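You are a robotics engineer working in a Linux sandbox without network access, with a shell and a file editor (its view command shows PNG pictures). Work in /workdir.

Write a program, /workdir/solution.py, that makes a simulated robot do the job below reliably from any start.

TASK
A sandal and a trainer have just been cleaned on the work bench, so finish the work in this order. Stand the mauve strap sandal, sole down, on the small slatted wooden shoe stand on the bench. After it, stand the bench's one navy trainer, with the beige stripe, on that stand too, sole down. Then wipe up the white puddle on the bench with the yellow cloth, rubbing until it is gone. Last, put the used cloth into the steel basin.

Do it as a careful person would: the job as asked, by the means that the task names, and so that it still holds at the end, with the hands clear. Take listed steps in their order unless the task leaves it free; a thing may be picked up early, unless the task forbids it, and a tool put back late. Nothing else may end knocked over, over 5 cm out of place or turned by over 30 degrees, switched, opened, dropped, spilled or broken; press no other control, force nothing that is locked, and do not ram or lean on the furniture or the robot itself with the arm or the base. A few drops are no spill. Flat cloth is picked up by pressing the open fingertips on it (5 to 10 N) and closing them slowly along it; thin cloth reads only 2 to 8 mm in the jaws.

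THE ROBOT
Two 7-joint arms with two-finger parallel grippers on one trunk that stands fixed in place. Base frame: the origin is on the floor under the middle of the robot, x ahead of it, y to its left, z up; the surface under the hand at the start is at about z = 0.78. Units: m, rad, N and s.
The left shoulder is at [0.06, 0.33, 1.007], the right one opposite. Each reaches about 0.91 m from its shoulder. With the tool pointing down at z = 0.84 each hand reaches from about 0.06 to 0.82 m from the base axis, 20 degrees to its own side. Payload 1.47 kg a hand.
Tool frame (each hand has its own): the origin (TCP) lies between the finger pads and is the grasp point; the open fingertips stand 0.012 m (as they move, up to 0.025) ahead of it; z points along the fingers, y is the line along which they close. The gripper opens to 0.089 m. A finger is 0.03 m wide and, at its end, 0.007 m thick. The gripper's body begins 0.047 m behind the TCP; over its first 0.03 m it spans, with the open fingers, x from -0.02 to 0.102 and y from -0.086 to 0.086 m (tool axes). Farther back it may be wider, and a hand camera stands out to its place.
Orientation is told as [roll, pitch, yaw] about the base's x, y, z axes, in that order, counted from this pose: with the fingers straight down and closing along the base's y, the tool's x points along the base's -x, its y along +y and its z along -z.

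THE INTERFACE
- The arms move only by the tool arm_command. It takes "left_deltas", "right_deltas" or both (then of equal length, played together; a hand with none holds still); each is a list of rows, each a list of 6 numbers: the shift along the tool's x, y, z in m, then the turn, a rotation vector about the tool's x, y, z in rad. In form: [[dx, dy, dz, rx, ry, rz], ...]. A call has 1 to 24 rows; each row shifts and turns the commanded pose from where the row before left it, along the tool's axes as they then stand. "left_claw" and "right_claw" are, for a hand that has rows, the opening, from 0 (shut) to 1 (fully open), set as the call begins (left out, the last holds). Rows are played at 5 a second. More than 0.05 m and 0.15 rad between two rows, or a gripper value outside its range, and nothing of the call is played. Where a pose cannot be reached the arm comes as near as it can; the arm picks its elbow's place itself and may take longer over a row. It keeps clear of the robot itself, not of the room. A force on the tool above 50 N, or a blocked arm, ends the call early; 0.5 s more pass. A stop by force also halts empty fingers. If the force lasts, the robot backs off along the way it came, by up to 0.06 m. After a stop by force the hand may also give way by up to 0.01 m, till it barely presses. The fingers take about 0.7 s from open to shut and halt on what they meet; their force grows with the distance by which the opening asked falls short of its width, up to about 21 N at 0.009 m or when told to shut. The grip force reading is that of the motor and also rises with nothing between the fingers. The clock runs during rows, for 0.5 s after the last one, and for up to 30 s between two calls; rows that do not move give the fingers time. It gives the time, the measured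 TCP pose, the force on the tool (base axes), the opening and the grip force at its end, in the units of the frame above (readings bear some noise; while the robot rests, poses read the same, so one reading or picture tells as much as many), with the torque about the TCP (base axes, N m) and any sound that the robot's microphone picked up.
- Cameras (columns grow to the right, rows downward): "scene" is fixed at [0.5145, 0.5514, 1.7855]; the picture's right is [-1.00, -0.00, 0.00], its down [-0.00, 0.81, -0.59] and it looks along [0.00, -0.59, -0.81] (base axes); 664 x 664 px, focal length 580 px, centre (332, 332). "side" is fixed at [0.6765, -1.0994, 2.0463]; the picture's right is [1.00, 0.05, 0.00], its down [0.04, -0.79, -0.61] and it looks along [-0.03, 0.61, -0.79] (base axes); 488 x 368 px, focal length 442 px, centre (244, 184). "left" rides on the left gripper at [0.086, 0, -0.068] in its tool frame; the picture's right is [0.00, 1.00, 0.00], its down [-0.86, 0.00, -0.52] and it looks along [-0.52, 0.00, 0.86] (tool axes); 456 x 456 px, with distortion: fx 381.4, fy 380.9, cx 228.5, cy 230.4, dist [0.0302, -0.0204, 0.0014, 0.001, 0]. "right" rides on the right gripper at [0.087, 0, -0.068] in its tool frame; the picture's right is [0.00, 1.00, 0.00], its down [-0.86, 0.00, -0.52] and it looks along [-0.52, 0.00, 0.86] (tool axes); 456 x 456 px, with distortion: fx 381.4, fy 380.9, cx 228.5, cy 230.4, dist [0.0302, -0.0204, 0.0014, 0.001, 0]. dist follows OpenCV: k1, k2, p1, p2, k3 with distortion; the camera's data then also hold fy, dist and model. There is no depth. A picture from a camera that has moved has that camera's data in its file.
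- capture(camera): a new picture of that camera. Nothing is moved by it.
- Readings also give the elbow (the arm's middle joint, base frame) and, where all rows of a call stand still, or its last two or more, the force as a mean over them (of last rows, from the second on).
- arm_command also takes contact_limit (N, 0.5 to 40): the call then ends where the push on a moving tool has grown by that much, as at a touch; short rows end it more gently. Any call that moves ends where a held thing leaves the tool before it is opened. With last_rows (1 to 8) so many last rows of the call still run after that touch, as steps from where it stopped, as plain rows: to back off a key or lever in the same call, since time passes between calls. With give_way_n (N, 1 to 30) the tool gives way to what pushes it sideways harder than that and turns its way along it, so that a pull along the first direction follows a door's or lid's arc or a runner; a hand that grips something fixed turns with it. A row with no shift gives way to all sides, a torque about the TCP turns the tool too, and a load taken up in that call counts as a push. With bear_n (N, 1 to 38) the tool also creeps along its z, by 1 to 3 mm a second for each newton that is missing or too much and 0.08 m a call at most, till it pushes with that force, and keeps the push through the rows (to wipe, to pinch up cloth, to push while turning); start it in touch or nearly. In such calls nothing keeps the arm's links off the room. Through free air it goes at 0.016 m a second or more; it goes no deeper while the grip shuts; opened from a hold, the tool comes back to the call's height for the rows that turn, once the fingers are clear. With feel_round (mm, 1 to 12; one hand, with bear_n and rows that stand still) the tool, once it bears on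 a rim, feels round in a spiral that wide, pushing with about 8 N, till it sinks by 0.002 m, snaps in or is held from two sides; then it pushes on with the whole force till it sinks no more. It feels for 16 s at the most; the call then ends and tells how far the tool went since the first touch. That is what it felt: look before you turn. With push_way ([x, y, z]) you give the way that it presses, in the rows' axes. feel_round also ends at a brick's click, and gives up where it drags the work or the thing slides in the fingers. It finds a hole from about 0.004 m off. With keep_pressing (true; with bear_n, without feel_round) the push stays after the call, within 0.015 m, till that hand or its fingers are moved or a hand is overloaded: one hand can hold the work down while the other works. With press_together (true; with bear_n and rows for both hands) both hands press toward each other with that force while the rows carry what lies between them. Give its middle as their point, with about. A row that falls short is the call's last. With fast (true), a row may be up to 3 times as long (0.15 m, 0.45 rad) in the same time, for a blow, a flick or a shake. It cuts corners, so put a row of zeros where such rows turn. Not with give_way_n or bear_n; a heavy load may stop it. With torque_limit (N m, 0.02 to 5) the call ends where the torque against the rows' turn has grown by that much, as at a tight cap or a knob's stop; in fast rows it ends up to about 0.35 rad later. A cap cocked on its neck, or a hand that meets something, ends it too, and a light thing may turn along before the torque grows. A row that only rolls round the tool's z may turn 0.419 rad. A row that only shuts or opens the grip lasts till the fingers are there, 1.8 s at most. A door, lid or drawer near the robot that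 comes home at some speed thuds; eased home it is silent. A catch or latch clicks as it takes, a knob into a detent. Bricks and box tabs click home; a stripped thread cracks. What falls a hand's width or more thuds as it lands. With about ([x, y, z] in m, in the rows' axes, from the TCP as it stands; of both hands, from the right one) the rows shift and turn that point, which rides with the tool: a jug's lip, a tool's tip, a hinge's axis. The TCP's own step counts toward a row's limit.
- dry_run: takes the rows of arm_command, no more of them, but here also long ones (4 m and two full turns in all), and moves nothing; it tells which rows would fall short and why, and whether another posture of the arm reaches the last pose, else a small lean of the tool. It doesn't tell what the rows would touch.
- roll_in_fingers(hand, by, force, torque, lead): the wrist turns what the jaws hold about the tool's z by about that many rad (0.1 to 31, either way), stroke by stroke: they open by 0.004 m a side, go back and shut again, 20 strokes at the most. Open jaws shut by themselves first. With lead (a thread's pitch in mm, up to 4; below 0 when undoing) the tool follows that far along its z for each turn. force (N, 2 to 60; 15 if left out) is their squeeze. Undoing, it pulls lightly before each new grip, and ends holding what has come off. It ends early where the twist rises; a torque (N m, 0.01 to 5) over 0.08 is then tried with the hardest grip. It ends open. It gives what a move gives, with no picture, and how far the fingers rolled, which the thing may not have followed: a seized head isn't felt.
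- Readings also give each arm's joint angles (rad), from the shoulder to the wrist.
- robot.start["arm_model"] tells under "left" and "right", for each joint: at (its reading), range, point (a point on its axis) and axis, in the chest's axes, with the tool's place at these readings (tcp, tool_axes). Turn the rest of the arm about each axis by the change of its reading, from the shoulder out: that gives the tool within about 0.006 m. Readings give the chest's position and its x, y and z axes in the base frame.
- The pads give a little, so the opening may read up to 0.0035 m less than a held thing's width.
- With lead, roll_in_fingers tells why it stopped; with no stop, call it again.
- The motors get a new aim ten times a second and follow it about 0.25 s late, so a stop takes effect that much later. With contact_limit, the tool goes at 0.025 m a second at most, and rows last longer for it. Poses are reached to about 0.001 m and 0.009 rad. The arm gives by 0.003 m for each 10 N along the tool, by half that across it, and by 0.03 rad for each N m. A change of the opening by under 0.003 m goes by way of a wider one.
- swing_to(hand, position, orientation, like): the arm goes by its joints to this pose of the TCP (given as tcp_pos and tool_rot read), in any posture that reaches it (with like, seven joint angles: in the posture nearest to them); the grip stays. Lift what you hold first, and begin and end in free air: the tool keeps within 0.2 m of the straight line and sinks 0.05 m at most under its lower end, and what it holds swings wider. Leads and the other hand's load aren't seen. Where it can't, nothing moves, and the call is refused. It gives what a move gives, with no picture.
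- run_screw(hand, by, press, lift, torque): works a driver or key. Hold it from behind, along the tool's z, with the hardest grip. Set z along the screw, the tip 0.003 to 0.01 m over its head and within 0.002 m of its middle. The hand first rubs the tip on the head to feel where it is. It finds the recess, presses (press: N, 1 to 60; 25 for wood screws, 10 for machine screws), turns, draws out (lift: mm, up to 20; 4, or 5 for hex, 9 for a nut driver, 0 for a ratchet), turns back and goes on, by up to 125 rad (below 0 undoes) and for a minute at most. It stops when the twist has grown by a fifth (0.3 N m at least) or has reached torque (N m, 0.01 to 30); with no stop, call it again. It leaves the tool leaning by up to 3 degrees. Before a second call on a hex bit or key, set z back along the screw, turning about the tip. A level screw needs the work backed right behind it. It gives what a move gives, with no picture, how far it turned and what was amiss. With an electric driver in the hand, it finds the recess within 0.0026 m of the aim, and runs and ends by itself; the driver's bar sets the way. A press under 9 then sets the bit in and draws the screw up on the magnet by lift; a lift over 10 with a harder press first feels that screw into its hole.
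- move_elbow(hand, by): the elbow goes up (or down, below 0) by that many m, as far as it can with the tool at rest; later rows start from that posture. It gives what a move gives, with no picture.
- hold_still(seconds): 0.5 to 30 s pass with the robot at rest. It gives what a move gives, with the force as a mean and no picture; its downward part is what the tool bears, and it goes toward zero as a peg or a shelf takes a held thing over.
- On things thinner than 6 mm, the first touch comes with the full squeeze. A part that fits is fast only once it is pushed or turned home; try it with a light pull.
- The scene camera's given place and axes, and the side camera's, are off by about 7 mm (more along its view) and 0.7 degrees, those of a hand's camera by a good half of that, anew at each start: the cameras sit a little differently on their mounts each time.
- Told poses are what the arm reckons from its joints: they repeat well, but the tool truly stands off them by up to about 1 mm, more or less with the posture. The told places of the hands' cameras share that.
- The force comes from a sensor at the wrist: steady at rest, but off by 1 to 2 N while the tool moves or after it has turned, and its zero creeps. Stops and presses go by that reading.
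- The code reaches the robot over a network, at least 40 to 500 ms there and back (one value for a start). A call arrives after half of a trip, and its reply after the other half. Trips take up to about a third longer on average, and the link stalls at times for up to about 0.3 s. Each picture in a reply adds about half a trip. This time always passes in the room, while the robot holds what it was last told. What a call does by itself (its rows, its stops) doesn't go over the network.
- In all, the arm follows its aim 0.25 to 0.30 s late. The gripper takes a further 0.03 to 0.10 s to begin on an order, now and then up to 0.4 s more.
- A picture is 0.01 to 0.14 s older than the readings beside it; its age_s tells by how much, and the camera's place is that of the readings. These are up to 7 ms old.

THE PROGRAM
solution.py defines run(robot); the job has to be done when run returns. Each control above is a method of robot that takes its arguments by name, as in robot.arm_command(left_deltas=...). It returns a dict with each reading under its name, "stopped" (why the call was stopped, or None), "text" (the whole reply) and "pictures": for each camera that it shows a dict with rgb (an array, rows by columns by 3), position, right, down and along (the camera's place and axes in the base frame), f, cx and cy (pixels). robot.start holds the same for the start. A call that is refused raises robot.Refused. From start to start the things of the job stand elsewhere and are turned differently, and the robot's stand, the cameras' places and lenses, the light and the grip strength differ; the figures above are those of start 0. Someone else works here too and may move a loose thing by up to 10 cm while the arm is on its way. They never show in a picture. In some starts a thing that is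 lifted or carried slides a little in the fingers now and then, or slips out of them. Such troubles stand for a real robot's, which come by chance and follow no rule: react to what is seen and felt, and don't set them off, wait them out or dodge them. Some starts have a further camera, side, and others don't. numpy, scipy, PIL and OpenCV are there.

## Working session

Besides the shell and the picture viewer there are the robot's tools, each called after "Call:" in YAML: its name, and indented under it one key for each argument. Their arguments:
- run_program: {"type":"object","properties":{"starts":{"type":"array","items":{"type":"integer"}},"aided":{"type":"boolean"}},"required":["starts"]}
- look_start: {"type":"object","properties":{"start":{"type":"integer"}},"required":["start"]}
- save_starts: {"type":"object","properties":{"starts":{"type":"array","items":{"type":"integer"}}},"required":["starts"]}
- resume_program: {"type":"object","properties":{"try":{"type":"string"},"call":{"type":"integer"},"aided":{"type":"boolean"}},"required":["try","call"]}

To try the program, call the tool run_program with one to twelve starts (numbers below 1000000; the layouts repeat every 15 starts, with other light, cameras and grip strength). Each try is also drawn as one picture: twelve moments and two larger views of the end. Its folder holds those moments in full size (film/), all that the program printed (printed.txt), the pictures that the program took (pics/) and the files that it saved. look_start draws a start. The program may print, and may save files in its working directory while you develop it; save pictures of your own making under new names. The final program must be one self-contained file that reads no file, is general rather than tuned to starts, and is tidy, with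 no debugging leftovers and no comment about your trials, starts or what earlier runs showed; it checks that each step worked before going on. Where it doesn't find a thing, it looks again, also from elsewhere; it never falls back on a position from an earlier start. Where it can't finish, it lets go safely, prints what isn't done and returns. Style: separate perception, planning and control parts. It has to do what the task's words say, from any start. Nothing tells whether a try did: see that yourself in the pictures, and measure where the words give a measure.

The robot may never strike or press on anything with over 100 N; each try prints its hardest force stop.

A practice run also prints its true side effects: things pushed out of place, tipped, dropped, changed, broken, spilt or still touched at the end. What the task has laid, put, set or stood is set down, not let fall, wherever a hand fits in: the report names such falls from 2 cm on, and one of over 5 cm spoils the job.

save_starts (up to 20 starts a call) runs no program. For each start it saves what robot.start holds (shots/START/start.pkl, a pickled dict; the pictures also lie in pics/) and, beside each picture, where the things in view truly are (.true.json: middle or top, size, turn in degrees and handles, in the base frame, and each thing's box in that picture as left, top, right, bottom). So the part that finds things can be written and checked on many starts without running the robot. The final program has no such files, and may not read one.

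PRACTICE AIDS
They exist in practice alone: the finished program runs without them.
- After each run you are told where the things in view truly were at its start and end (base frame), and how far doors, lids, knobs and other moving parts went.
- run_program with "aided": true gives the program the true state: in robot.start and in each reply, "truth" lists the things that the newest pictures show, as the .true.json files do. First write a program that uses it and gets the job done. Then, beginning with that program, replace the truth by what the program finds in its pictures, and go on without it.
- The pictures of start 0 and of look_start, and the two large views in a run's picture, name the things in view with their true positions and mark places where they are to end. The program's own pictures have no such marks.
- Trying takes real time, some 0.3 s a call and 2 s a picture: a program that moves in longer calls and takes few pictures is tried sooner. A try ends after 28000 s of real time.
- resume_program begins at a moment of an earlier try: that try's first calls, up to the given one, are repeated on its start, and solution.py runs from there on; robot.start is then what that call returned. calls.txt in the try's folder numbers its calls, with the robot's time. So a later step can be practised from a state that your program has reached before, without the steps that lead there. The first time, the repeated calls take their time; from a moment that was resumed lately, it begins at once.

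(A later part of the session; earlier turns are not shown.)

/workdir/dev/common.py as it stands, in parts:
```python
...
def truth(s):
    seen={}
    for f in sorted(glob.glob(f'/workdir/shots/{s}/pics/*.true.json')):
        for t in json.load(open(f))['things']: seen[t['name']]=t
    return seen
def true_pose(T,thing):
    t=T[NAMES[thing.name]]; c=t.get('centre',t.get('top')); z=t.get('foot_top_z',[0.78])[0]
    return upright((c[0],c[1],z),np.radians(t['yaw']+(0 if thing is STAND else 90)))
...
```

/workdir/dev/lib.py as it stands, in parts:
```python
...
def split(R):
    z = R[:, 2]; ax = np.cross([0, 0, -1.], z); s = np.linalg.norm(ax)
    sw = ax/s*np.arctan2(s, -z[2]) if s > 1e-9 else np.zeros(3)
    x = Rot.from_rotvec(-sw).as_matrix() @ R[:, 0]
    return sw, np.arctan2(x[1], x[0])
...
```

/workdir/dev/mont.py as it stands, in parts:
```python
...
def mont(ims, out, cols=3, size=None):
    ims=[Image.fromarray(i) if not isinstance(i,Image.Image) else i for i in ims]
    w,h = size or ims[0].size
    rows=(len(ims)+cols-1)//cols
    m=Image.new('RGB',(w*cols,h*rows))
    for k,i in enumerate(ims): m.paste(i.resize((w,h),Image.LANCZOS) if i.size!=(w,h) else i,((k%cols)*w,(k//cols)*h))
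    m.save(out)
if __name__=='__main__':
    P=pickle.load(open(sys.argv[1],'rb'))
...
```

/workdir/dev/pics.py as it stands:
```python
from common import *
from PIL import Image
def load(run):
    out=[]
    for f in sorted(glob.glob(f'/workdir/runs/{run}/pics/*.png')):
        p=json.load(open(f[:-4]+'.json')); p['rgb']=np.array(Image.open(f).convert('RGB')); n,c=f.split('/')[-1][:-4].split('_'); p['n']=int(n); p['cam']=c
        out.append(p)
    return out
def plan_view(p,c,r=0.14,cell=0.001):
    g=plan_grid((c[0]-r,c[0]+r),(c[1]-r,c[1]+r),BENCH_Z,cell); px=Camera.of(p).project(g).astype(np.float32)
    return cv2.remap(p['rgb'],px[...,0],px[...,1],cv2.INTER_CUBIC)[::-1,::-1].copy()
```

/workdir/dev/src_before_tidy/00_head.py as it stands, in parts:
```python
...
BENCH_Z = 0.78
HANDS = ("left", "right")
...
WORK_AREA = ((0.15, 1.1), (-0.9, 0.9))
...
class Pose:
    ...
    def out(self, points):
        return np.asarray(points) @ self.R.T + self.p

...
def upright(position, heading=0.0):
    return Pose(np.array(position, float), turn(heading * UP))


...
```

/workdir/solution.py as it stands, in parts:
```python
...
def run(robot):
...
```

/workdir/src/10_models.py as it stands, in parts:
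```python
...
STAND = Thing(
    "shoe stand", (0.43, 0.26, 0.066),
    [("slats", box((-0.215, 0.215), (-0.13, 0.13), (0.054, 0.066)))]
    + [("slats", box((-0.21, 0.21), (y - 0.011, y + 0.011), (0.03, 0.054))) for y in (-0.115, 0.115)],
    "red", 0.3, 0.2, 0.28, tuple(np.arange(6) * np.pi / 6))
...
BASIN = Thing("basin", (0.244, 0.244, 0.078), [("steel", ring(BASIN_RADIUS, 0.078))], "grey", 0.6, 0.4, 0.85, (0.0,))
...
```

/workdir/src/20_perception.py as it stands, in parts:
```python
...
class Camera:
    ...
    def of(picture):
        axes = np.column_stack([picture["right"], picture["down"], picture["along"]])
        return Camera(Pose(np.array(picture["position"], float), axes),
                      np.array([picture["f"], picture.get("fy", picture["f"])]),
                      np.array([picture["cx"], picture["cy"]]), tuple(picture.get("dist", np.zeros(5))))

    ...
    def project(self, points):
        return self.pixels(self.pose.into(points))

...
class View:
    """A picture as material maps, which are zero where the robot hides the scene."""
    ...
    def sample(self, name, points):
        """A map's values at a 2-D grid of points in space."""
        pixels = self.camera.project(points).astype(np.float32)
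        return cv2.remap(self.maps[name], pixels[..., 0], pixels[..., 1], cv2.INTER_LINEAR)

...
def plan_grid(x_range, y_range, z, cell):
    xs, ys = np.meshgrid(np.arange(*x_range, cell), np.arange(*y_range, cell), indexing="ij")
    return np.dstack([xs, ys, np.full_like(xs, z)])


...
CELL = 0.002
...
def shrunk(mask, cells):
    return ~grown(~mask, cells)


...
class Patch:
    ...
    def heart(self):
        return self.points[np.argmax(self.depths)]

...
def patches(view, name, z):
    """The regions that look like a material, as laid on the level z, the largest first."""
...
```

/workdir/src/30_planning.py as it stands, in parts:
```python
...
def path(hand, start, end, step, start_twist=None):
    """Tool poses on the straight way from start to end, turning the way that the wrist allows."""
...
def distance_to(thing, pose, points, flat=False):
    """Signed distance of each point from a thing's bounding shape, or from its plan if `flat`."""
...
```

Call:
run_program:
  starts: [312,313,314,405,406,407,409,410,411,413,414,416]
  aided: false

```text
start 312: the program ran to its end; ended at 218 s after 99 calls; force stops 0; side effects: none; picture: runs/014_start312/film.png
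truly, at the start (base frame, m): mauve sandal middle [0.644, 0.631, 0.798], turned 180.0 degrees; slatted shoe stand top [0.607, 0.225, 0.846], turned -90.0 degrees; navy trainer middle [0.35, 0.41, 0.836], turned -90.0 degrees; yellow cloth middle [0.375, 0.075, 0.796], its own corners [[0.295, 0.09, 0.781], [0.369, 0.021, 0.78], [0.472, 0.038, 0.815], [0.349, 0.123, 0.802]], 21% lying open; steel basin middle [0.693, -0.255, 0.819], turned 54.0 degrees; slatted shoe stand middle [0.607, 0.225, 0.813], turned -90.0 degrees; crumb of dried mud middle [0.465, -0.32, 0.786], turned -50.0 degrees; crumb of dried mud middle [0.478, -0.369, 0.785], turned -10.0 degrees; crumb of dried mud middle [0.456, -0.397, 0.787], turned 30.0 degrees
truly, at the end (base frame, m): mauve sandal middle [0.603, 0.101, 0.864], turned 92.0 degrees; slatted shoe stand top [0.607, 0.225, 0.846], turned -90.0 degrees; navy trainer middle [0.607, 0.363, 0.902], turned -90.0 degrees; yellow cloth middle [0.696, -0.253, 0.804], its own corners [[0.751, -0.297, 0.785], [0.694, -0.261, 0.784], [0.602, -0.276, 0.795], [0.715, -0.285, 0.812]], 13% lying open; steel basin middle [0.693, -0.255, 0.819], turned 54.0 degrees
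truly, parts that move: small spray bottle trigger turns from 0 (shut) to 20 (open) degrees: -0 at the start, -0 to -0 on the way, -0 at the end; light switch rocker turns from -7 (shut) to 7 (open) degrees: 7 at the start, 7 to 7 on the way, 7 at the end

start 313: the program ran to its end; ended at 267 s after 114 calls; force stops 0; side effects: none; picture: runs/014_start313/film.png
truly, at the start (base frame, m): mauve sandal middle [0.453, 0.509, 0.798], turned 153.0 degrees; slatted shoe stand top [0.607, 0.125, 0.846], turned -90.0 degrees; navy trainer middle [0.35, 0.31, 0.836], turned -90.0 degrees; yellow cloth middle [0.375, -0.025, 0.796], its own corners [[0.295, -0.01, 0.781], [0.369, -0.079, 0.78], [0.472, -0.062, 0.815], [0.349, 0.023, 0.802]], 21% lying open; steel basin middle [0.748, -0.303, 0.819], turned 93.0 degrees; slatted shoe stand middle [0.607, 0.125, 0.813], turned -90.0 degrees; sandal toe strap middle [0.428, 0.46, 0.814], its own corners [[0.478, 0.452, 0.786], [0.393, 0.496, 0.786], [0.378, 0.467, 0.786], [0.463, 0.424, 0.786]], 73% lying open; sandal instep strap middle [0.469, 0.525, 0.843], its own corners [[0.505, 0.523, 0.804], [0.437, 0.558, 0.804], [0.423, 0.532, 0.804], [0.491, 0.497, 0.804]], 52% lying open
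truly, at the end (base frame, m): mauve sandal middle [0.606, 0.26, 0.864], turned 90.0 degrees; slatted shoe stand top [0.607, 0.125, 0.846], turned -90.0 degrees; navy trainer middle [0.606, 0.031, 0.902], turned -90.0 degrees; yellow cloth middle [0.752, -0.295, 0.803], its own corners [[0.799, -0.258, 0.785], [0.783, -0.332, 0.785], [0.711, -0.293, 0.785], [0.783, -0.341, 0.805]], 12% lying open; steel basin middle [0.748, -0.303, 0.819], turned 93.0 degrees
truly, parts that move: small spray bottle trigger turns from 0 (shut) to 20 (open) degrees: -0 at the start, -0 to -0 on the way, -0 at the end; left bench drawer slides from 0 (shut) to 320 (open) mm: 0 at the start, 0 to 0 on the way, 0 at the end; light switch rocker turns from -7 (shut) to 7 (open) degrees: 7 at the start, 7 to 7 on the way, 7 at the end

start 314: the program ran to its end; ended at 254 s after 102 calls; force stops 0; side effects: none; picture: runs/014_start314/film.png
truly, at the start (base frame, m): mauve sandal middle [0.629, 0.378, 0.798], turned -74.0 degrees; slatted shoe stand top [0.707, -0.075, 0.846], turned -90.0 degrees; navy trainer middle [0.45, 0.11, 0.836], turned -90.0 degrees; yellow cloth middle [0.475, -0.225, 0.796], its own corners [[0.395, -0.21, 0.781], [0.469, -0.279, 0.78], [0.572, -0.262, 0.815], [0.449, -0.177, 0.802]], 21% lying open; steel basin middle [0.783, -0.598, 0.819], turned 139.0 degrees
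truly, at the end (base frame, m): mauve sandal middle [0.706, 0.059, 0.864], turned -92.0 degrees; slatted shoe stand top [0.707, -0.075, 0.846], turned -90.0 degrees; navy trainer middle [0.706, -0.199, 0.902], turned -90.0 degrees; yellow cloth middle [0.791, -0.594, 0.807], its own corners [[0.874, -0.609, 0.794], [0.795, -0.609, 0.784], [0.715, -0.604, 0.785], [0.813, -0.652, 0.8]], 11% lying open; steel basin middle [0.783, -0.598, 0.819], turned 139.0 degrees
truly, parts that move: small spray bottle trigger turns from 0 (shut) to 20 (open) degrees: -0 at the start, -0 to -0 on the way, -0 at the end; light switch rocker turns from -7 (shut) to 7 (open) degrees: 7 at the start, 7 to 7 on the way, 7 at the end

start 405: the program ran to its end; ended at 231 s after 100 calls; force stops 0; side effects: none; picture: runs/014_start405/film.png
truly, at the start (base frame, m): mauve sandal middle [0.595, 0.291, 0.798], turned 78.0 degrees; slatted shoe stand top [0.657, -0.025, 0.846], turned -90.0 degrees; navy trainer middle [0.4, 0.16, 0.836], turned -90.0 degrees; yellow cloth middle [0.425, -0.175, 0.796], its own corners [[0.345, -0.16, 0.781], [0.419, -0.229, 0.78], [0.522, -0.212, 0.815], [0.399, -0.127, 0.802]], 21% lying open; steel basin middle [0.74, -0.509, 0.819], turned -119.0 degrees; black school shoe middle [0.61, 0.588, 0.822], turned -89.0 degrees; black school shoe middle [0.622, 0.701, 0.823], turned -87.0 degrees; sandal toe strap middle [0.541, 0.302, 0.814], its own corners [[0.547, 0.252, 0.786], [0.567, 0.346, 0.786], [0.535, 0.352, 0.786], [0.516, 0.259, 0.786]], 70% lying open
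truly, at the end (base frame, m): mauve sandal middle [0.658, 0.114, 0.864], turned 95.0 degrees; slatted shoe stand top [0.657, -0.025, 0.846], turned -90.0 degrees; navy trainer middle [0.657, -0.145, 0.902], turned -90.0 degrees; yellow cloth middle [0.746, -0.504, 0.805], its own corners [[0.811, -0.565, 0.793], [0.759, -0.529, 0.784], [0.687, -0.449, 0.785], [0.751, -0.55, 0.817]], 13% lying open; steel basin middle [0.74, -0.509, 0.819], turned -119.0 degrees; crumb of dried mud middle [0.506, -0.647, 0.787], turned 30.0 degrees
truly, parts that move: small spray bottle trigger turns from 0 (shut) to 20 (open) degrees: -0 at the start, -0 to -0 on the way, -0 at the end; light switch rocker turns from -7 (shut) to 7 (open) degrees: 7 at the start, 7 to 7 on the way, 7 at the end

start 406: the program ran to its end; ended at 229 s after 98 calls; force stops 0; side effects: none; picture: runs/014_start406/film.png
truly, at the start (base frame, m): mauve sandal middle [0.461, 0.556, 0.798], turned 81.0 degrees; slatted shoe stand top [0.607, 0.225, 0.846], turned -90.0 degrees; navy trainer middle [0.35, 0.41, 0.836], turned -90.0 degrees; yellow cloth middle [0.375, 0.075, 0.796], its own corners [[0.295, 0.09, 0.781], [0.369, 0.021, 0.78], [0.472, 0.038, 0.815], [0.349, 0.123, 0.802]], 21% lying open; steel basin middle [0.761, -0.252, 0.819], turned -153.0 degrees; sandal instep strap middle [0.481, 0.545, 0.843], its own corners [[0.491, 0.511, 0.804], [0.503, 0.586, 0.804], [0.473, 0.591, 0.804], [0.461, 0.516, 0.804]], 51% lying open; sandal toe strap middle [0.407, 0.565, 0.814], its own corners [[0.415, 0.515, 0.786], [0.43, 0.609, 0.786], [0.399, 0.614, 0.786], [0.383, 0.52, 0.786]], 71% lying open; sandal heel strap middle [0.543, 0.54, 0.818], its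 own corners [[0.495, 0.51, 0.807], [0.507, 0.586, 0.807], [0.507, 0.586, 0.829], [0.495, 0.51, 0.829]], 24% lying open; slatted shoe stand middle [0.607, 0.225, 0.813], turned -90.0 degrees
truly, at the end (base frame, m): mauve sandal middle [0.606, 0.359, 0.864], turned 92.0 degrees; slatted shoe stand top [0.607, 0.225, 0.846], turned -90.0 degrees; navy trainer middle [0.604, 0.102, 0.902], turned -90.0 degrees; yellow cloth middle [0.771, -0.26, 0.806], its own corners [[0.848, -0.295, 0.802], [0.781, -0.256, 0.787], [0.7, -0.314, 0.791], [0.797, -0.301, 0.805]], 12% lying open; steel basin middle [0.761, -0.252, 0.819], turned -153.0 degrees
truly, parts that move: small spray bottle trigger turns from 0 (shut) to 20 (open) degrees: -0 at the start, -0 to -0 on the way, -0 at the end; light switch rocker turns from -7 (shut) to 7 (open) degrees: 7 at the start, 7 to 7 on the way, 7 at the end

start 407: the program ran to its end; ended at 251 s after 99 calls; force stops 0; side effects: none; picture: runs/014_start407/film.png
truly, at the start (base frame, m): mauve sandal middle [0.597, 0.295, 0.798], turned 103.0 degrees; slatted shoe stand top [0.707, -0.175, 0.846], turned -90.0 degrees; navy trainer middle [0.45, 0.01, 0.836], turned -90.0 degrees; yellow cloth middle [0.475, -0.325, 0.796], its own corners [[0.395, -0.31, 0.781], [0.469, -0.379, 0.78], [0.572, -0.362, 0.815], [0.449, -0.277, 0.802]], 21% lying open; steel basin middle [0.779, -0.585, 0.819], turned 28.0 degrees; sandal toe strap middle [0.543, 0.283, 0.814], its own corners [[0.569, 0.24, 0.786], [0.548, 0.333, 0.786], [0.517, 0.326, 0.786], [0.538, 0.233, 0.786]], 71% lying open; sandal instep strap middle [0.62, 0.293, 0.843], its own corners [[0.641, 0.264, 0.804], [0.625, 0.339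, 0.804], [0.595, 0.332, 0.804], [0.612, 0.257, 0.804]], 52% lying open
truly, at the end (base frame, m): mauve sandal middle [0.714, -0.046, 0.864], turned 96.0 degrees; slatted shoe stand top [0.707, -0.175, 0.846], turned -90.0 degrees; navy trainer middle [0.707, -0.304, 0.902], turned -90.0 degrees; yellow cloth middle [0.79, -0.585, 0.806], its own corners [[0.862, -0.595, 0.789], [0.796, -0.589, 0.786], [0.76, -0.539, 0.787], [0.807, -0.643, 0.825]], 12% lying open; steel basin middle [0.779, -0.585, 0.819], turned 28.0 degrees
truly, parts that move: small spray bottle trigger turns from 0 (shut) to 20 (open) degrees: -0 at the start, -0 to -0 on the way, -0 at the end; light switch rocker turns from -7 (shut) to 7 (open) degrees: 7 at the start, 7 to 7 on the way, 7 at the end

start 409: the program ran to its end; ended at 256 s after 107 calls; force stops 0; side effects: none; picture: runs/014_start409/film.png
truly, at the start (base frame, m): mauve sandal middle [0.591, 0.305, 0.798], turned 88.0 degrees; slatted shoe stand top [0.757, -0.025, 0.846], turned -90.0 degrees; navy trainer middle [0.5, 0.16, 0.836], turned -90.0 degrees; yellow cloth middle [0.525, -0.175, 0.796], its own corners [[0.445, -0.16, 0.781], [0.519, -0.229, 0.78], [0.622, -0.212, 0.815], [0.499, -0.127, 0.802]], 21% lying open; steel basin middle [0.626, -0.399, 0.819], turned 7.0 degrees; sandal toe strap middle [0.536, 0.307, 0.814], its own corners [[0.55, 0.259, 0.786], [0.554, 0.354, 0.786], [0.522, 0.355, 0.786], [0.518, 0.26, 0.786]], 70% lying open; sandal instep strap middle [0.612, 0.297, 0.843], its own corners [[0.626, 0.264, 0.804], [0.629, 0.34, 0.804], [0.599, 0.341, 0.804], [0.596, 0.265, 0.804]], 51% lying open
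truly, at the end (base frame, m): mauve sandal middle [0.769, 0.108, 0.864], turned 91.0 degrees; slatted shoe stand top [0.757, -0.025, 0.846], turned -90.0 degrees; navy trainer middle [0.755, -0.15, 0.902], turned -91.0 degrees; yellow cloth middle [0.632, -0.389, 0.804], its own corners [[0.722, -0.42, 0.81], [0.635, -0.383, 0.789], [0.541, -0.415, 0.791], [0.66, -0.432, 0.813]], 13% lying open; steel basin middle [0.626, -0.399, 0.819], turned 7.0 degrees
truly, parts that move: small spray bottle trigger turns from 0 (shut) to 20 (open) degrees: -0 at the start, -0 to -0 on the way, -0 at the end

start 410: the program ran to its end; ended at 251 s after 105 calls; force stops 0; side effects: none; picture: runs/014_start410/film.png
truly, at the start (base frame, m): mauve sandal middle [0.768, 0.291, 0.798], turned 99.0 degrees; slatted shoe stand top [0.857, -0.025, 0.846], turned -90.0 degrees; navy trainer middle [0.6, 0.16, 0.836], turned -90.0 degrees; yellow cloth middle [0.625, -0.175, 0.796], its own corners [[0.545, -0.161, 0.781], [0.619, -0.229, 0.78], [0.722, -0.212, 0.815], [0.599, -0.127, 0.802]], 21% lying open; steel basin middle [0.714, -0.407, 0.819], turned 179.0 degrees
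truly, at the end (base frame, m): mauve sandal middle [0.851, 0.124, 0.864], turned 91.0 degrees; slatted shoe stand top [0.857, -0.025, 0.846], turned -90.0 degrees; navy trainer middle [0.843, -0.155, 0.902], turned -90.0 degrees; yellow cloth middle [0.711, -0.41, 0.804], its own corners [[0.632, -0.366, 0.793], [0.7, -0.401, 0.79], [0.76, -0.443, 0.784], [0.704, -0.366, 0.812]], 12% lying open; steel basin middle [0.714, -0.407, 0.819], turned 179.0 degrees
truly, parts that move: small spray bottle trigger turns from 0 (shut) to 20 (open) degrees: -0 at the start, -0 to -0 on the way, -0 at the end

start 411: the program ran to its end; ended at 185 s after 69 calls; force stops 0; side effects: yellow cloth was laid on the spill, not wiped over it; picture: runs/014_start411/film.png
truly, at the start (base frame, m): mauve sandal middle [0.467, 0.627, 0.798], turned -153.0 degrees; slatted shoe stand top [0.607, 0.225, 0.846], turned -90.0 degrees; navy trainer middle [0.35, 0.41, 0.836], turned -90.0 degrees; yellow cloth middle [0.375, 0.075, 0.796], its own corners [[0.295, 0.09, 0.781], [0.369, 0.021, 0.78], [0.472, 0.038, 0.815], [0.349, 0.123, 0.802]], 21% lying open; steel basin middle [0.793, -0.17, 0.819], turned 92.0 degrees; slatted shoe stand middle [0.607, 0.225, 0.813], turned -90.0 degrees; crumb of dried mud middle [0.465, -0.32, 0.786], turned -50.0 degrees; crumb of dried mud middle [0.478, -0.369, 0.785], turned -10.0 degrees
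truly, at the end (base frame, m): mauve sandal middle [0.604, 0.129, 0.864], turned 88.0 degrees; slatted shoe stand top [0.607, 0.225, 0.846], turned -90.0 degrees; navy trainer middle [0.604, 0.327, 0.902], turned -90.0 degrees; yellow cloth middle [0.374, 0.075, 0.796], its own corners [[0.275, 0.114, 0.781], [0.354, 0.114, 0.782], [0.49, 0.076, 0.781], [0.352, 0.123, 0.812]], 20% lying open; steel basin middle [0.793, -0.17, 0.819], turned 92.0 degrees
truly, parts that move: small spray bottle trigger turns from 0 (shut) to 20 (open) degrees: -0 at the start, -0 to -0 on the way, -0 at the end; light switch rocker turns from -7 (shut) to 7 (open) degrees: 7 at the start, 7 to 7 on the way, 7 at the end
Stopped because the puddle is out of reach. Not done: wipe up the puddle; put the cloth in the basin; see that the shoes still stand there.

start 413: the program ran to its end; ended at 254 s after 103 calls; force stops 0; side effects: none; picture: runs/014_start413/film.png
truly, at the start (base frame, m): mauve sandal middle [0.75, 0.442, 0.798], turned 52.0 degrees; slatted shoe stand top [0.857, 0.075, 0.846], turned -90.0 degrees; navy trainer middle [0.6, 0.26, 0.836], turned -90.0 degrees; yellow cloth middle [0.625, -0.075, 0.796], its own corners [[0.545, -0.061, 0.781], [0.619, -0.129, 0.78], [0.722, -0.112, 0.815], [0.599, -0.027, 0.802]], 21% lying open; steel basin middle [0.8, -0.27, 0.819], turned -90.0 degrees
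truly, at the end (base frame, m): mauve sandal middle [0.869, 0.231, 0.864], turned 93.0 degrees; slatted shoe stand top [0.857, 0.075, 0.846], turned -90.0 degrees; navy trainer middle [0.824, 0.105, 0.902], turned -89.0 degrees; yellow cloth middle [0.805, -0.26, 0.806], its own corners [[0.863, -0.236, 0.784], [0.869, -0.277, 0.79], [0.76, -0.255, 0.786], [0.833, -0.32, 0.808]], 12% lying open; steel basin middle [0.8, -0.27, 0.819], turned -90.0 degrees
truly, parts that move: small spray bottle trigger turns from 0 (shut) to 20 (open) degrees: -0 at the start, -0 to -0 on the way, -0 at the end; right bench drawer slides from 0 (shut) to 320 (open) mm: 0 at the start, 0 to 0 on the way, 0 at the end

start 414: the program ran to its end; ended at 228 s after 97 calls; force stops 0; side effects: none; picture: runs/014_start414/film.png
truly, at the start (base frame, m): mauve sandal middle [0.54, 0.629, 0.798], turned 57.0 degrees; slatted shoe stand top [0.707, 0.225, 0.846], turned -90.0 degrees; navy trainer middle [0.45, 0.41, 0.836], turned -90.0 degrees; yellow cloth middle [0.475, 0.075, 0.796], its own corners [[0.395, 0.09, 0.781], [0.469, 0.021, 0.78], [0.572, 0.038, 0.815], [0.449, 0.123, 0.802]], 21% lying open; steel basin middle [0.769, -0.25, 0.819], turned -177.0 degrees; sandal toe strap middle [0.494, 0.659, 0.814], its own corners [[0.481, 0.61, 0.786], [0.533, 0.69, 0.786], [0.506, 0.707, 0.786], [0.455, 0.627, 0.786]], 72% lying open; sandal instep strap middle [0.554, 0.611, 0.844], its own corners [[0.549, 0.576, 0.804], [0.591, 0.64, 0.804], [0.566, 0.656, 0.804], [0.524, 0.592, 0.804]], 52% lying open
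truly, at the end (base frame, m): mauve sandal middle [0.711, 0.358, 0.864], turned 92.0 degrees; slatted shoe stand top [0.707, 0.225, 0.846], turned -90.0 degrees; navy trainer middle [0.708, 0.1, 0.902], turned -90.0 degrees; yellow cloth middle [0.774, -0.241, 0.805], its own corners [[0.853, -0.204, 0.799], [0.786, -0.262, 0.785], [0.715, -0.25, 0.784], [0.84, -0.269, 0.819]], 12% lying open; steel basin middle [0.769, -0.25, 0.819], turned -177.0 degrees
truly, parts that move: small spray bottle trigger turns from 0 (shut) to 20 (open) degrees: -0 at the start, -0 to -0 on the way, -0 at the end; light switch rocker turns from -7 (shut) to 7 (open) degrees: 7 at the start, 7 to 7 on the way, 7 at the end

start 416: the program ran to its end; ended at 252 s after 101 calls; force stops 0; side effects: none; picture: runs/014_start416/film.png
truly, at the start (base frame, m): mauve sandal middle [0.598, 0.314, 0.798], turned -55.0 degrees; slatted shoe stand top [0.707, -0.075, 0.846], turned -90.0 degrees; navy trainer middle [0.45, 0.11, 0.836], turned -90.0 degrees; yellow cloth middle [0.475, -0.225, 0.796], its own corners [[0.395, -0.21, 0.781], [0.469, -0.279, 0.78], [0.572, -0.262, 0.815], [0.449, -0.177, 0.802]], 21% lying open; steel basin middle [0.615, -0.438, 0.819], turned 91.0 degrees; sandal heel strap middle [0.529, 0.268, 0.819], its own corners [[0.542, 0.323, 0.807], [0.586, 0.26, 0.807], [0.586, 0.26, 0.829], [0.542, 0.323, 0.829]], 25% lying open; sandal instep strap middle [0.576, 0.307, 0.843], its own corners [[0.545, 0.325, 0.804], [0.59, 0.263, 0.804], [0.614, 0.28, 0.804], [0.57, 0.343, 0.804]], 52% lying open; sandal toe strap middle [0.643, 0.346, 0.814], its own corners [[0.602, 0.375, 0.786], [0.658, 0.298, 0.786], [0.684, 0.316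, 0.786], [0.629, 0.394, 0.786]], 73% lying open
truly, at the end (base frame, m): mauve sandal middle [0.707, 0.071, 0.864], turned -91.0 degrees; slatted shoe stand top [0.707, -0.075, 0.846], turned -90.0 degrees; navy trainer middle [0.707, -0.203, 0.902], turned -90.0 degrees; yellow cloth middle [0.619, -0.436, 0.802], its own corners [[0.704, -0.466, 0.794], [0.6, -0.454, 0.784], [0.56, -0.415, 0.784], [0.661, -0.485, 0.814]], 12% lying open; steel basin middle [0.615, -0.438, 0.819], turned 91.0 degrees
truly, parts that move: small spray bottle trigger turns from 0 (shut) to 20 (open) degrees: -0 at the start, -0 to -0 on the way, -0 at the end
```

```bash
cd /workdir; for s in 411 313 409 410 413 314; do echo -n "$s: "; ls runs/014_start$s/pics | grep png | sed 's/.png//; s/_scene/S/; s/_left/L/; s/_right/R/; s/_side/D/' | tr '\n' ' '; echo; done; sed -n 44,70p runs/014_start411/calls.txt | tr '\n' ';'; python3 - <<'EOF'
import sys; sys.path.insert(0,'dev')
from pics import *
P=load('014_start411')[-8:]
print([(p['n'],p['cam']) for p in P])
mont([p['rgb'] for p in P],'view/m.png',4,(332,332))
EOF
```

```text
411: 000L 000R 000S 000D 007S 008S 010L 012S 014L 019L 029S 035L 037S 039L 043L 051S 057L 060S 061S 062S 063S 065R 069R 070S 074R 078R 
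313: 000L 000R 000S 000D 007S 008S 011L 012S 015L 019L 027S 034L 035S 037L 041L 049S 055L 058S 059S 060S 061S 063R 066R 067S 069R 073R 088S 101S 111S 113S 120R 122S 123S 125L 128L 135S 140L 
409: 000L 000R 000S 000D 007S 008S 011L 012S 014L 018L 026S 032L 034S 038R 041R 043S 045R 049R 057S 063R 066S 067S 068S 069S 071R 074R 075S 077R 081R 097S 110S 122S 124S 131R 133S 134S 
410: 000L 000R 000S 000D 005S 006S 009L 010S 012L 016L 025S 031L 032S 036R 039R 040S 042R 046R 055S 061R 064S 065S 066S 067S 069R 072R 073S 075R 079R 094S 105S 116S 118S 125R 127S 128S 
413: 000L 000R 000S 000D 007S 008S 011L 012S 015L 019L 027S 033L 035S 037L 041L 042S 044L 048L 056S 062L 065S 066S 067S 068S 070R 073R 074S 076R 080R 095S 107S 118S 120S 127R 129S 130S 
314: 000L 000R 000S 000D 008S 009S 012L 013S 015L 019L 027S 034L 035S 040R 044R 052S 058R 061S 062S 063S 064S 066R 069R 070S 072R 076R 092S 105S 118S 120S 127R 129S 130S 
44 114.2 s arm_command;45 114.7 s capture;46 115.8 s capture;47 116.7 s capture;48 118.5 s capture;49 123.9 s arm_command;50 124.4 s capture;51 129.7 s arm_command;52 131.2 s move_elbow;53 131.7 s capture;54 132.8 s capture;55 138.8 s arm_command;56 140.5 s move_elbow;57 141.0 s capture;58 146.2 s arm_command;59 148.4 s arm_command;60 148.9 s capture;61 150.5 s arm_command;62 156.2 s arm_command;63 160.5 s arm_command;64 163.1 s arm_command;65 171.6 s arm_command;66 173.5 s arm_command;67 176.6 s arm_command;68 182.4 s arm_command;69 184.7 s arm_command;[(61, 'scene'), (62, 'scene'), (63, 'scene'), (65, 'right'), (69, 'right'), (70, 'scene'), (74, 'right'), (78, 'right')]
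```

View /workdir/view/m.png

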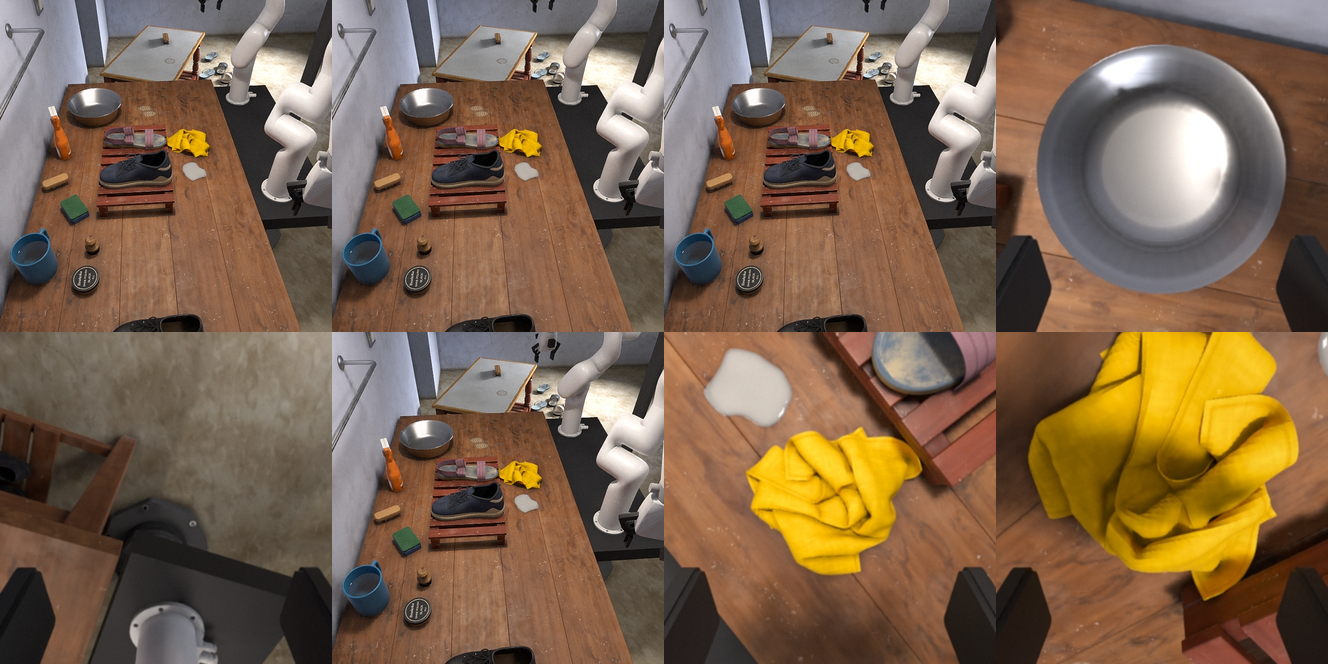

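```bash
cd /workdir && cat > dev/t13.py <<'EOF'
from pics import *
import sys
P={p['n']:p for p in load('014_start411') if p['n']>0}
p=P[60]; v=View(p['rgb'],Camera.of(p),[])
im=p['rgb'].copy()
for q in patches(v,'white',BENCH_Z):
    if q.area>0.002: print(np.round(q.heart,3),round(q.area,4),'on_wood',round(q.on_wood,2),'depth',round(float(q.depths.max()),3))
    if 0.002<q.area<0.03 and q.on_wood>0.6:
        px=v.camera.project(q.points).astype(int); im[np.clip(px[:,1],0,663),np.clip(px[:,0],0,663)]=(0,255,0)
w=(np.clip(v.maps['wood'],0,1)*255).astype(np.uint8)
mont([im,np.dstack([w]*3)],'view/m.png',2,(560,560))
EOF
python3 dev/t13.py
```

```text
[ 1.098 -0.684  0.78 ] 0.1852 on_wood 0.06 depth 0.201
[ 0.474 -0.9    0.78 ] 0.1551 on_wood 0.28 depth 0.213
[ 0.15 -0.6   0.78] 0.0252 on_wood 0.59 depth 0.081
[ 0.842 -0.39   0.78 ] 0.023 on_wood 0.28 depth 0.061
[ 0.744 -0.9    0.78 ] 0.0112 on_wood 0.23 depth 0.029
[0.38  0.226 0.78 ] 0.0068 on_wood 1.0 depth 0.032
[ 0.288 -0.644  0.78 ] 0.0062 on_wood 0.62 depth 0.019
[0.596 0.02  0.78 ] 0.0041 on_wood 0.17 depth 0.018
[0.502 0.018 0.78 ] 0.0039 on_wood 0.37 depth 0.023
```

View /workdir/view/m.png

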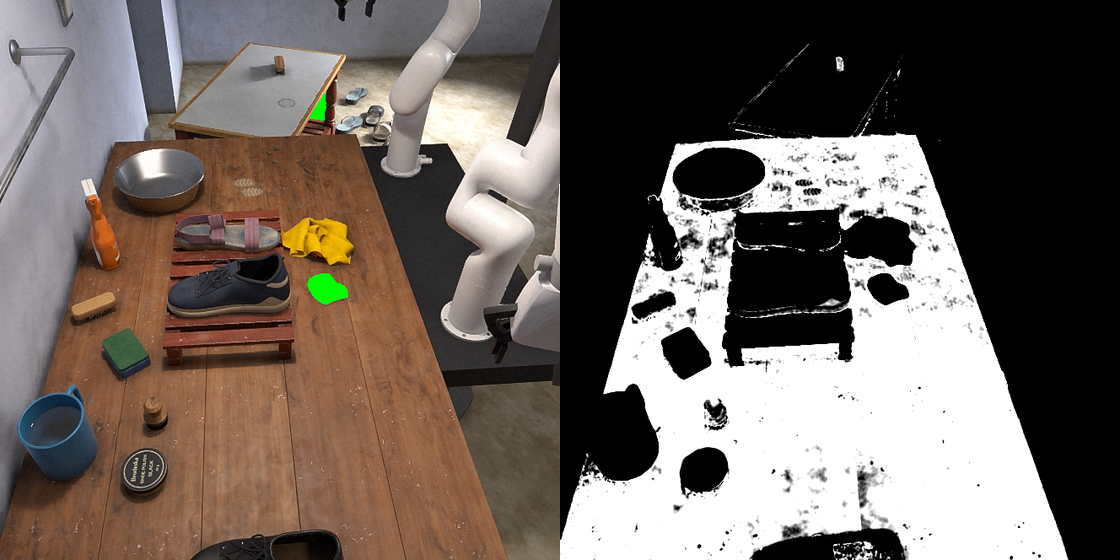

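```bash
cd /workdir && cat > dev/t14.py <<'EOF'
from pics import *
import sys, os
from multiprocessing import Pool
ST={s:true_pose(truth(s),STAND) for s in range(15)}
BA={s:true_pose(truth(s),BASIN) for s in range(15)}
def hull_of(v):
    grid=plan_grid(*WORK_AREA,BENCH_Z,CELL)
    wood=shrunk(v.sample('wood',grid)>0,5).astype(np.uint8)
    cs=cv2.findContours(wood,cv2.RETR_EXTERNAL,cv2.CHAIN_APPROX_SIMPLE)[0]
    if not cs: return None
    return cv2.convexHull(max(cs,key=cv2.contourArea))
def one(run):
    s=int(run.split('start')[1]); st=upright((*ST[s%15].p[:2],BENCH_Z),ST[s%15].heading)
    A=load(run); out=[]
    idx=[i for i in range(len(A)-3) if all(A[i+k]['cam']=='scene' and A[i+k]['n']==A[i]['n']+k for k in range(4))]
    pics=[('sur',[p for p in A if p['cam']=='scene' and p['n']>0][1])]
    if idx:
        pics.append(('pre',A[idx[0]]))
        hands=[p for p in A[idx[0]:] if p['cam'] in HANDS]
        if len(hands)>1: pics.append(('hand',hands[1]))
    pics+= [('side',p) for p in A if p['cam']=='side'][:1]
    c=st.p+[-0.222,0.01,0]
    for tag,p in pics:
        v=View(p['rgb'],Camera.of(p),[]); H=hull_of(v); found=False
        for q in patches(v,'white',BENCH_Z):
            true=np.linalg.norm((q.heart-c)[:2])<0.05
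            if distance_to(STAND,st,q.heart,True)<0.02 or distance_to(BASIN,BA[s%15],q.heart,True)<0.02: continue
            if true or (0.002<q.area<0.03 and q.on_wood>0.5):
                ij=(q.heart[:2]-[WORK_AREA[0][0],WORK_AREA[1][0]])/CELL
                d=cv2.pointPolygonTest(H,(float(ij[1]),float(ij[0])),True)*CELL
                out.append((tag,true,s,np.round(q.heart[:2]-st.p[:2],2),q.area,q.on_wood,d)); found|=true
        if not found: out.append((tag,None,s,None,0,0,0))
    return out
if __name__=='__main__':
    runs=[os.path.basename(d) for d in sorted(glob.glob('/workdir/runs/0*_start*')) if int(os.path.basename(d)[:3]) in (6,7,8,9,11,12,14)]
    R=[x for o in Pool(4).map(one,runs) for x in o]
    pickle.dump(R,open('/workdir/dev/cands.pkl','wb'))
    for tag in ('sur','pre','hand','side'):
        T=[r for r in R if r[0]==tag and r[1]]
        print(tag,len(T),'true area',np.round(np.percentile([r[4] for r in T],[0,10,50,100]),4),'on_wood',np.round(np.percentile([r[5] for r in T],[0,10,50]),2),'hull',np.round(min(r[6] for r in T),3),'missing',[r[2] for r in R if r[0]==tag and r[1] is None])
        for r in R:
            if r[0]==tag and r[1] is not None and not r[1] and tag!='side': print('    false',r[2],r[3],round(r[4],4),round(r[5],2),round(r[6],3))
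EOF
nproc; timeout 550 python3 dev/t14.py
```

```text
2
sur 66 true area [0.0063 0.0064 0.0067 0.0071] on_wood [0.81 0.93 1.  ] hull -0.147 missing []
    false 2 [-0.21  0.45] 0.0027 0.52 0.165
    false 5 [-0.19  0.3 ] 0.0031 0.55 -0.069
    false 5 [-0.28 -0.33] 0.0025 0.51 0.143
    false 6 [0.13 0.43] 0.002 0.57 0.092
    false 7 [0.39 0.84] 0.0231 0.6 -0.08
    false 7 [0.32 0.1 ] 0.0058 0.72 0.04
    false 19 [-0.27  0.32] 0.0028 0.57 -0.229
    false 20 [-0.26 -0.71] 0.0026 0.72 -0.152
    false 20 [-0.19  0.29] 0.0021 0.56 0.216
    false 22 [ 0.35 -0.3 ] 0.0026 0.71 0.006
    false 24 [0.15 0.43] 0.0032 0.54 0.024
    false 24 [ 0.38 -0.38] 0.0032 0.82 0.006
    false 102 [0.14 0.43] 0.0047 0.52 0.149
    false 102 [0.02 0.29] 0.0025 0.61 0.314
    false 104 [ 0.39 -0.32] 0.0025 0.69 -0.007
    false 105 [-0.15  0.31] 0.0029 0.51 0.124
    false 107 [-0.21  0.44] 0.0023 0.54 0.152
    false 108 [-0.25 -0.28] 0.0024 0.52 0.156
    false 110 [0.16 0.43] 0.0036 0.55 0.017
    false 110 [-0.18  0.3 ] 0.0024 0.56 0.228
    false 111 [0.12 0.43] 0.003 0.53 0.054
    false 120 [-0.17  0.39] 0.0025 0.59 0.26
    false 123 [-0.19  0.35] 0.0021 0.58 0.129
    false 124 [-0.28  0.36] 0.0021 0.55 0.147
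    false 125 [-0.2   0.32] 0.003 0.56 0.234
    false 127 [0.39 0.81] 0.0207 0.62 -0.077
    false 127 [0.33 0.08] 0.0056 0.71 0.036
    false 127 [0.01 0.36] 0.0028 0.53 0.355
    false 129 [ 0.39 -0.33] 0.0025 0.63 -0.018
    false 130 [0.15 0.44] 0.0048 0.54 0.046
    false 131 [-0.56 -0.78] 0.0134 0.54 -0.175
    false 131 [-0.39 -0.82] 0.0052 0.83 -0.105
    false 135 [ 0.35 -0.37] 0.0032 0.75 0.015
    false 135 [-0.15  0.32] 0.003 0.54 0.125
    false 137 [ 0.31 -0.46] 0.021 0.51 0.008
    false 137 [-0.12 -0.73] 0.0033 0.65 -0.029
    false 137 [-0.35 -0.73] 0.0021 0.57 -0.034
    false 143 [0.14 0.43] 0.0047 0.62 0.034
    false 144 [0.3  0.03] 0.0047 0.63 0.051
    false 300 [-0.17  0.33] 0.0026 0.53 0.257
    false 301 [-0.46 -0.82] 0.0163 0.57 -0.096
    false 301 [-0.34 -1.03] 0.0037 0.5 -0.285
    false 301 [-0.24  0.33] 0.0025 0.53 0.135
    false 303 [-0.2   0.35] 0.0026 0.59 0.087
    false 305 [-0.19  0.32] 0.003 0.51 0.239
    false 307 [0.15 0.44] 0.0039 0.65 0.102
    false 307 [ 0.35 -0.35] 0.0032 0.68 0.013
    false 309 [-0.37 -0.73] 0.0073 0.55 -0.046
    false 310 [-0.05  0.48] 0.0027 0.5 0.095
    false 312 [0.03 0.31] 0.0022 0.64 0.28
    false 313 [0.14 0.44] 0.0046 0.73 0.039
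    false 314 [0.33 0.06] 0.0051 0.69 0.029
    false 405 [-0.16  0.34] 0.003 0.51 -0.088
    false 406 [-0.26  0.36] 0.0021 0.54 -0.211
    false 409 [-0.27  0.33] 0.0025 0.51 -0.197
    false 410 [-0.2   0.33] 0.0027 0.55 0.23
    false 411 [-0.46 -0.82] 0.0254 0.59 -0.745
    false 411 [-0.32 -0.87] 0.0063 0.55 -0.689
    false 414 [0.36 0.1 ] 0.0055 0.74 0.034
pre 39 true area [0.0063 0.0064 0.0067 0.0069] on_wood [0.87 0.92 1.  ] hull 0.188 missing []
    false 20 [-0.26 -0.72] 0.0026 0.68 -0.026
    false 22 [ 0.34 -0.28] 0.0026 0.7 0.016
    false 24 [ 0.38 -0.38] 0.0032 0.81 0.006
    false 24 [0.15 0.43] 0.0027 0.55 0.026
    false 135 [ 0.35 -0.37] 0.0032 0.76 0.015
    false 137 [-0.11 -0.73] 0.0031 0.58 -0.028
    false 143 [0.14 0.43] 0.0046 0.6 0.034
    false 144 [0.3  0.03] 0.0047 0.64 0.051
    false 301 [-0.46 -0.82] 0.016 0.54 -0.093
    false 301 [-0.34 -1.03] 0.0037 0.5 -0.286
    false 304 [-0.1   0.33] 0.0039 0.52 0.318
    false 307 [0.15 0.45] 0.0038 0.65 0.099
    false 307 [ 0.35 -0.35] 0.0032 0.7 0.013
    false 309 [-0.37 -0.73] 0.0063 0.51 -0.046
    false 311 [0.14 0.26] 0.0034 0.53 0.243
    false 313 [0.14 0.44] 0.0046 0.73 0.039
    false 314 [0.33 0.06] 0.0051 0.69 0.029
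    false 411 [-0.46 -0.82] 0.0252 0.59 -0.117
    false 411 [-0.32 -0.87] 0.0062 0.62 -0.139
    false 414 [0.36 0.1 ] 0.0055 0.73 0.034
hand 38 true area [0.0062 0.0066 0.0067 0.0071] on_wood [0.88 0.89 0.93] hull 0.053 missing [411]
side 66 true area [0.0051 0.0063 0.0067 0.007 ] on_wood [0.79 0.89 0.97] hull 0.065 missing []
```

```bash
cd /workdir && sed -n 96,114p runs/014_start313/calls.txt | tr '\n' ';'; python3 - <<'EOF'
import sys; sys.path.insert(0,'dev')
from pics import *
P={p['n']:p for p in load('014_start313') if p['n']>0}
def crop(p):
    if p['cam']!='scene': return p['rgb']
    c=Camera.of(p).project(np.array([0.607,0.125,0.85])).astype(int); lo=np.clip(c-150,0,364); return p['rgb'][lo[1]:lo[1]+300,lo[0]:lo[0]+300].copy()
mont([crop(P[n]) for n in (34,55,58,123,125,128,135,140)],'view/m.png',4,(332,332))
EOF
```

```text
96 233.7 s capture;97 234.0 s capture;98 239.4 s arm_command;99 239.5 s capture;100 242.4 s arm_command;101 243.7 s arm_command;102 243.8 s capture;103 245.9 s arm_command;104 249.0 s arm_command;105 250.8 s arm_command;106 252.4 s arm_command;107 254.1 s arm_command;108 254.2 s capture;109 256.5 s arm_command;110 257.5 s arm_command;111 259.4 s arm_command;112 261.8 s arm_command;113 261.9 s capture;114 266.6 s arm_command;
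```

View /workdir/view/m.png

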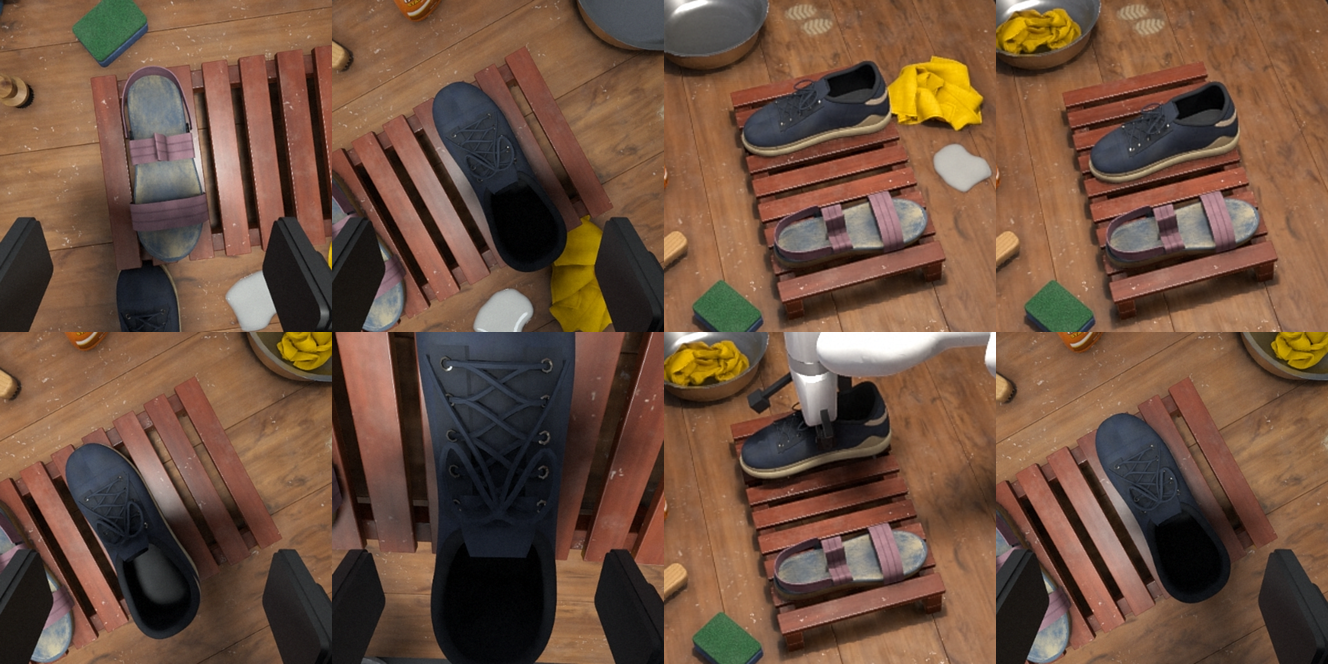

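```bash
cd /workdir && ls runs/014_start313/film | tr '\n' ' '; sed -n 43,96p runs/014_start313/calls.txt | awk '{printf "%s:%s%s ", $1,$2,substr($4,1,1)}'; python3 - <<'EOF'
import sys; sys.path.insert(0,'dev')
from pics import *
P={p['n']:p for p in load('014_start313') if p['n']>0}
def crop(p):
    if p['cam']!='scene': im=p['rgb'].copy()
    else:
        c=Camera.of(p).project(np.array([0.55,0.05,0.85])).astype(int); lo=np.clip(c-170,0,324); im=p['rgb'][lo[1]:lo[1]+340,lo[0]:lo[0]+340].copy()
    cv2.putText(im,str(p['n']),(4,20),cv2.FONT_HERSHEY_SIMPLEX,0.6,(255,255,255),2); return im
mont([crop(P[n]) for n in (61,66,67,69,88,101,111,113)],'view/m.png',4,(332,332))
EOF
```

```text
00_0s.png 01_18s.png 02_36s.png 03_60s.png 04_80s.png 05_93s.png 06_105s.png 07_131s.png 08_157s.png 09_208s.png 10_234s.png 11_267s.png 43:92.5a 44:92.6c 45:93.2c 46:93.5c 47:95.5c 48:100.4a 49:100.5c 50:105.0a 51:105.1c 52:105.7c 53:107.9a 54:108.0c 55:112.8a 56:114.7a 57:114.8c 58:115.8a 59:121.1a 60:125.0a 61:127.2a 62:131.1a 63:133.4a 64:138.8a 65:140.5a 66:142.6a 67:148.0a 68:148.1c 69:154.8a 70:156.9a 71:159.3a 72:164.8a 73:170.2a 74:171.1a 75:173.1a 76:178.6a 77:179.6a 78:179.7c 79:186.6a 80:189.0a 81:194.5a 82:199.9a 83:201.6a 84:203.6a 85:208.1a 86:208.2c 87:212.8a 88:212.9c 89:223.0a 90:224.2a 91:226.9a 92:228.1a 93:229.4a 94:229.5c 95:233.6a 96:233.7c 
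```

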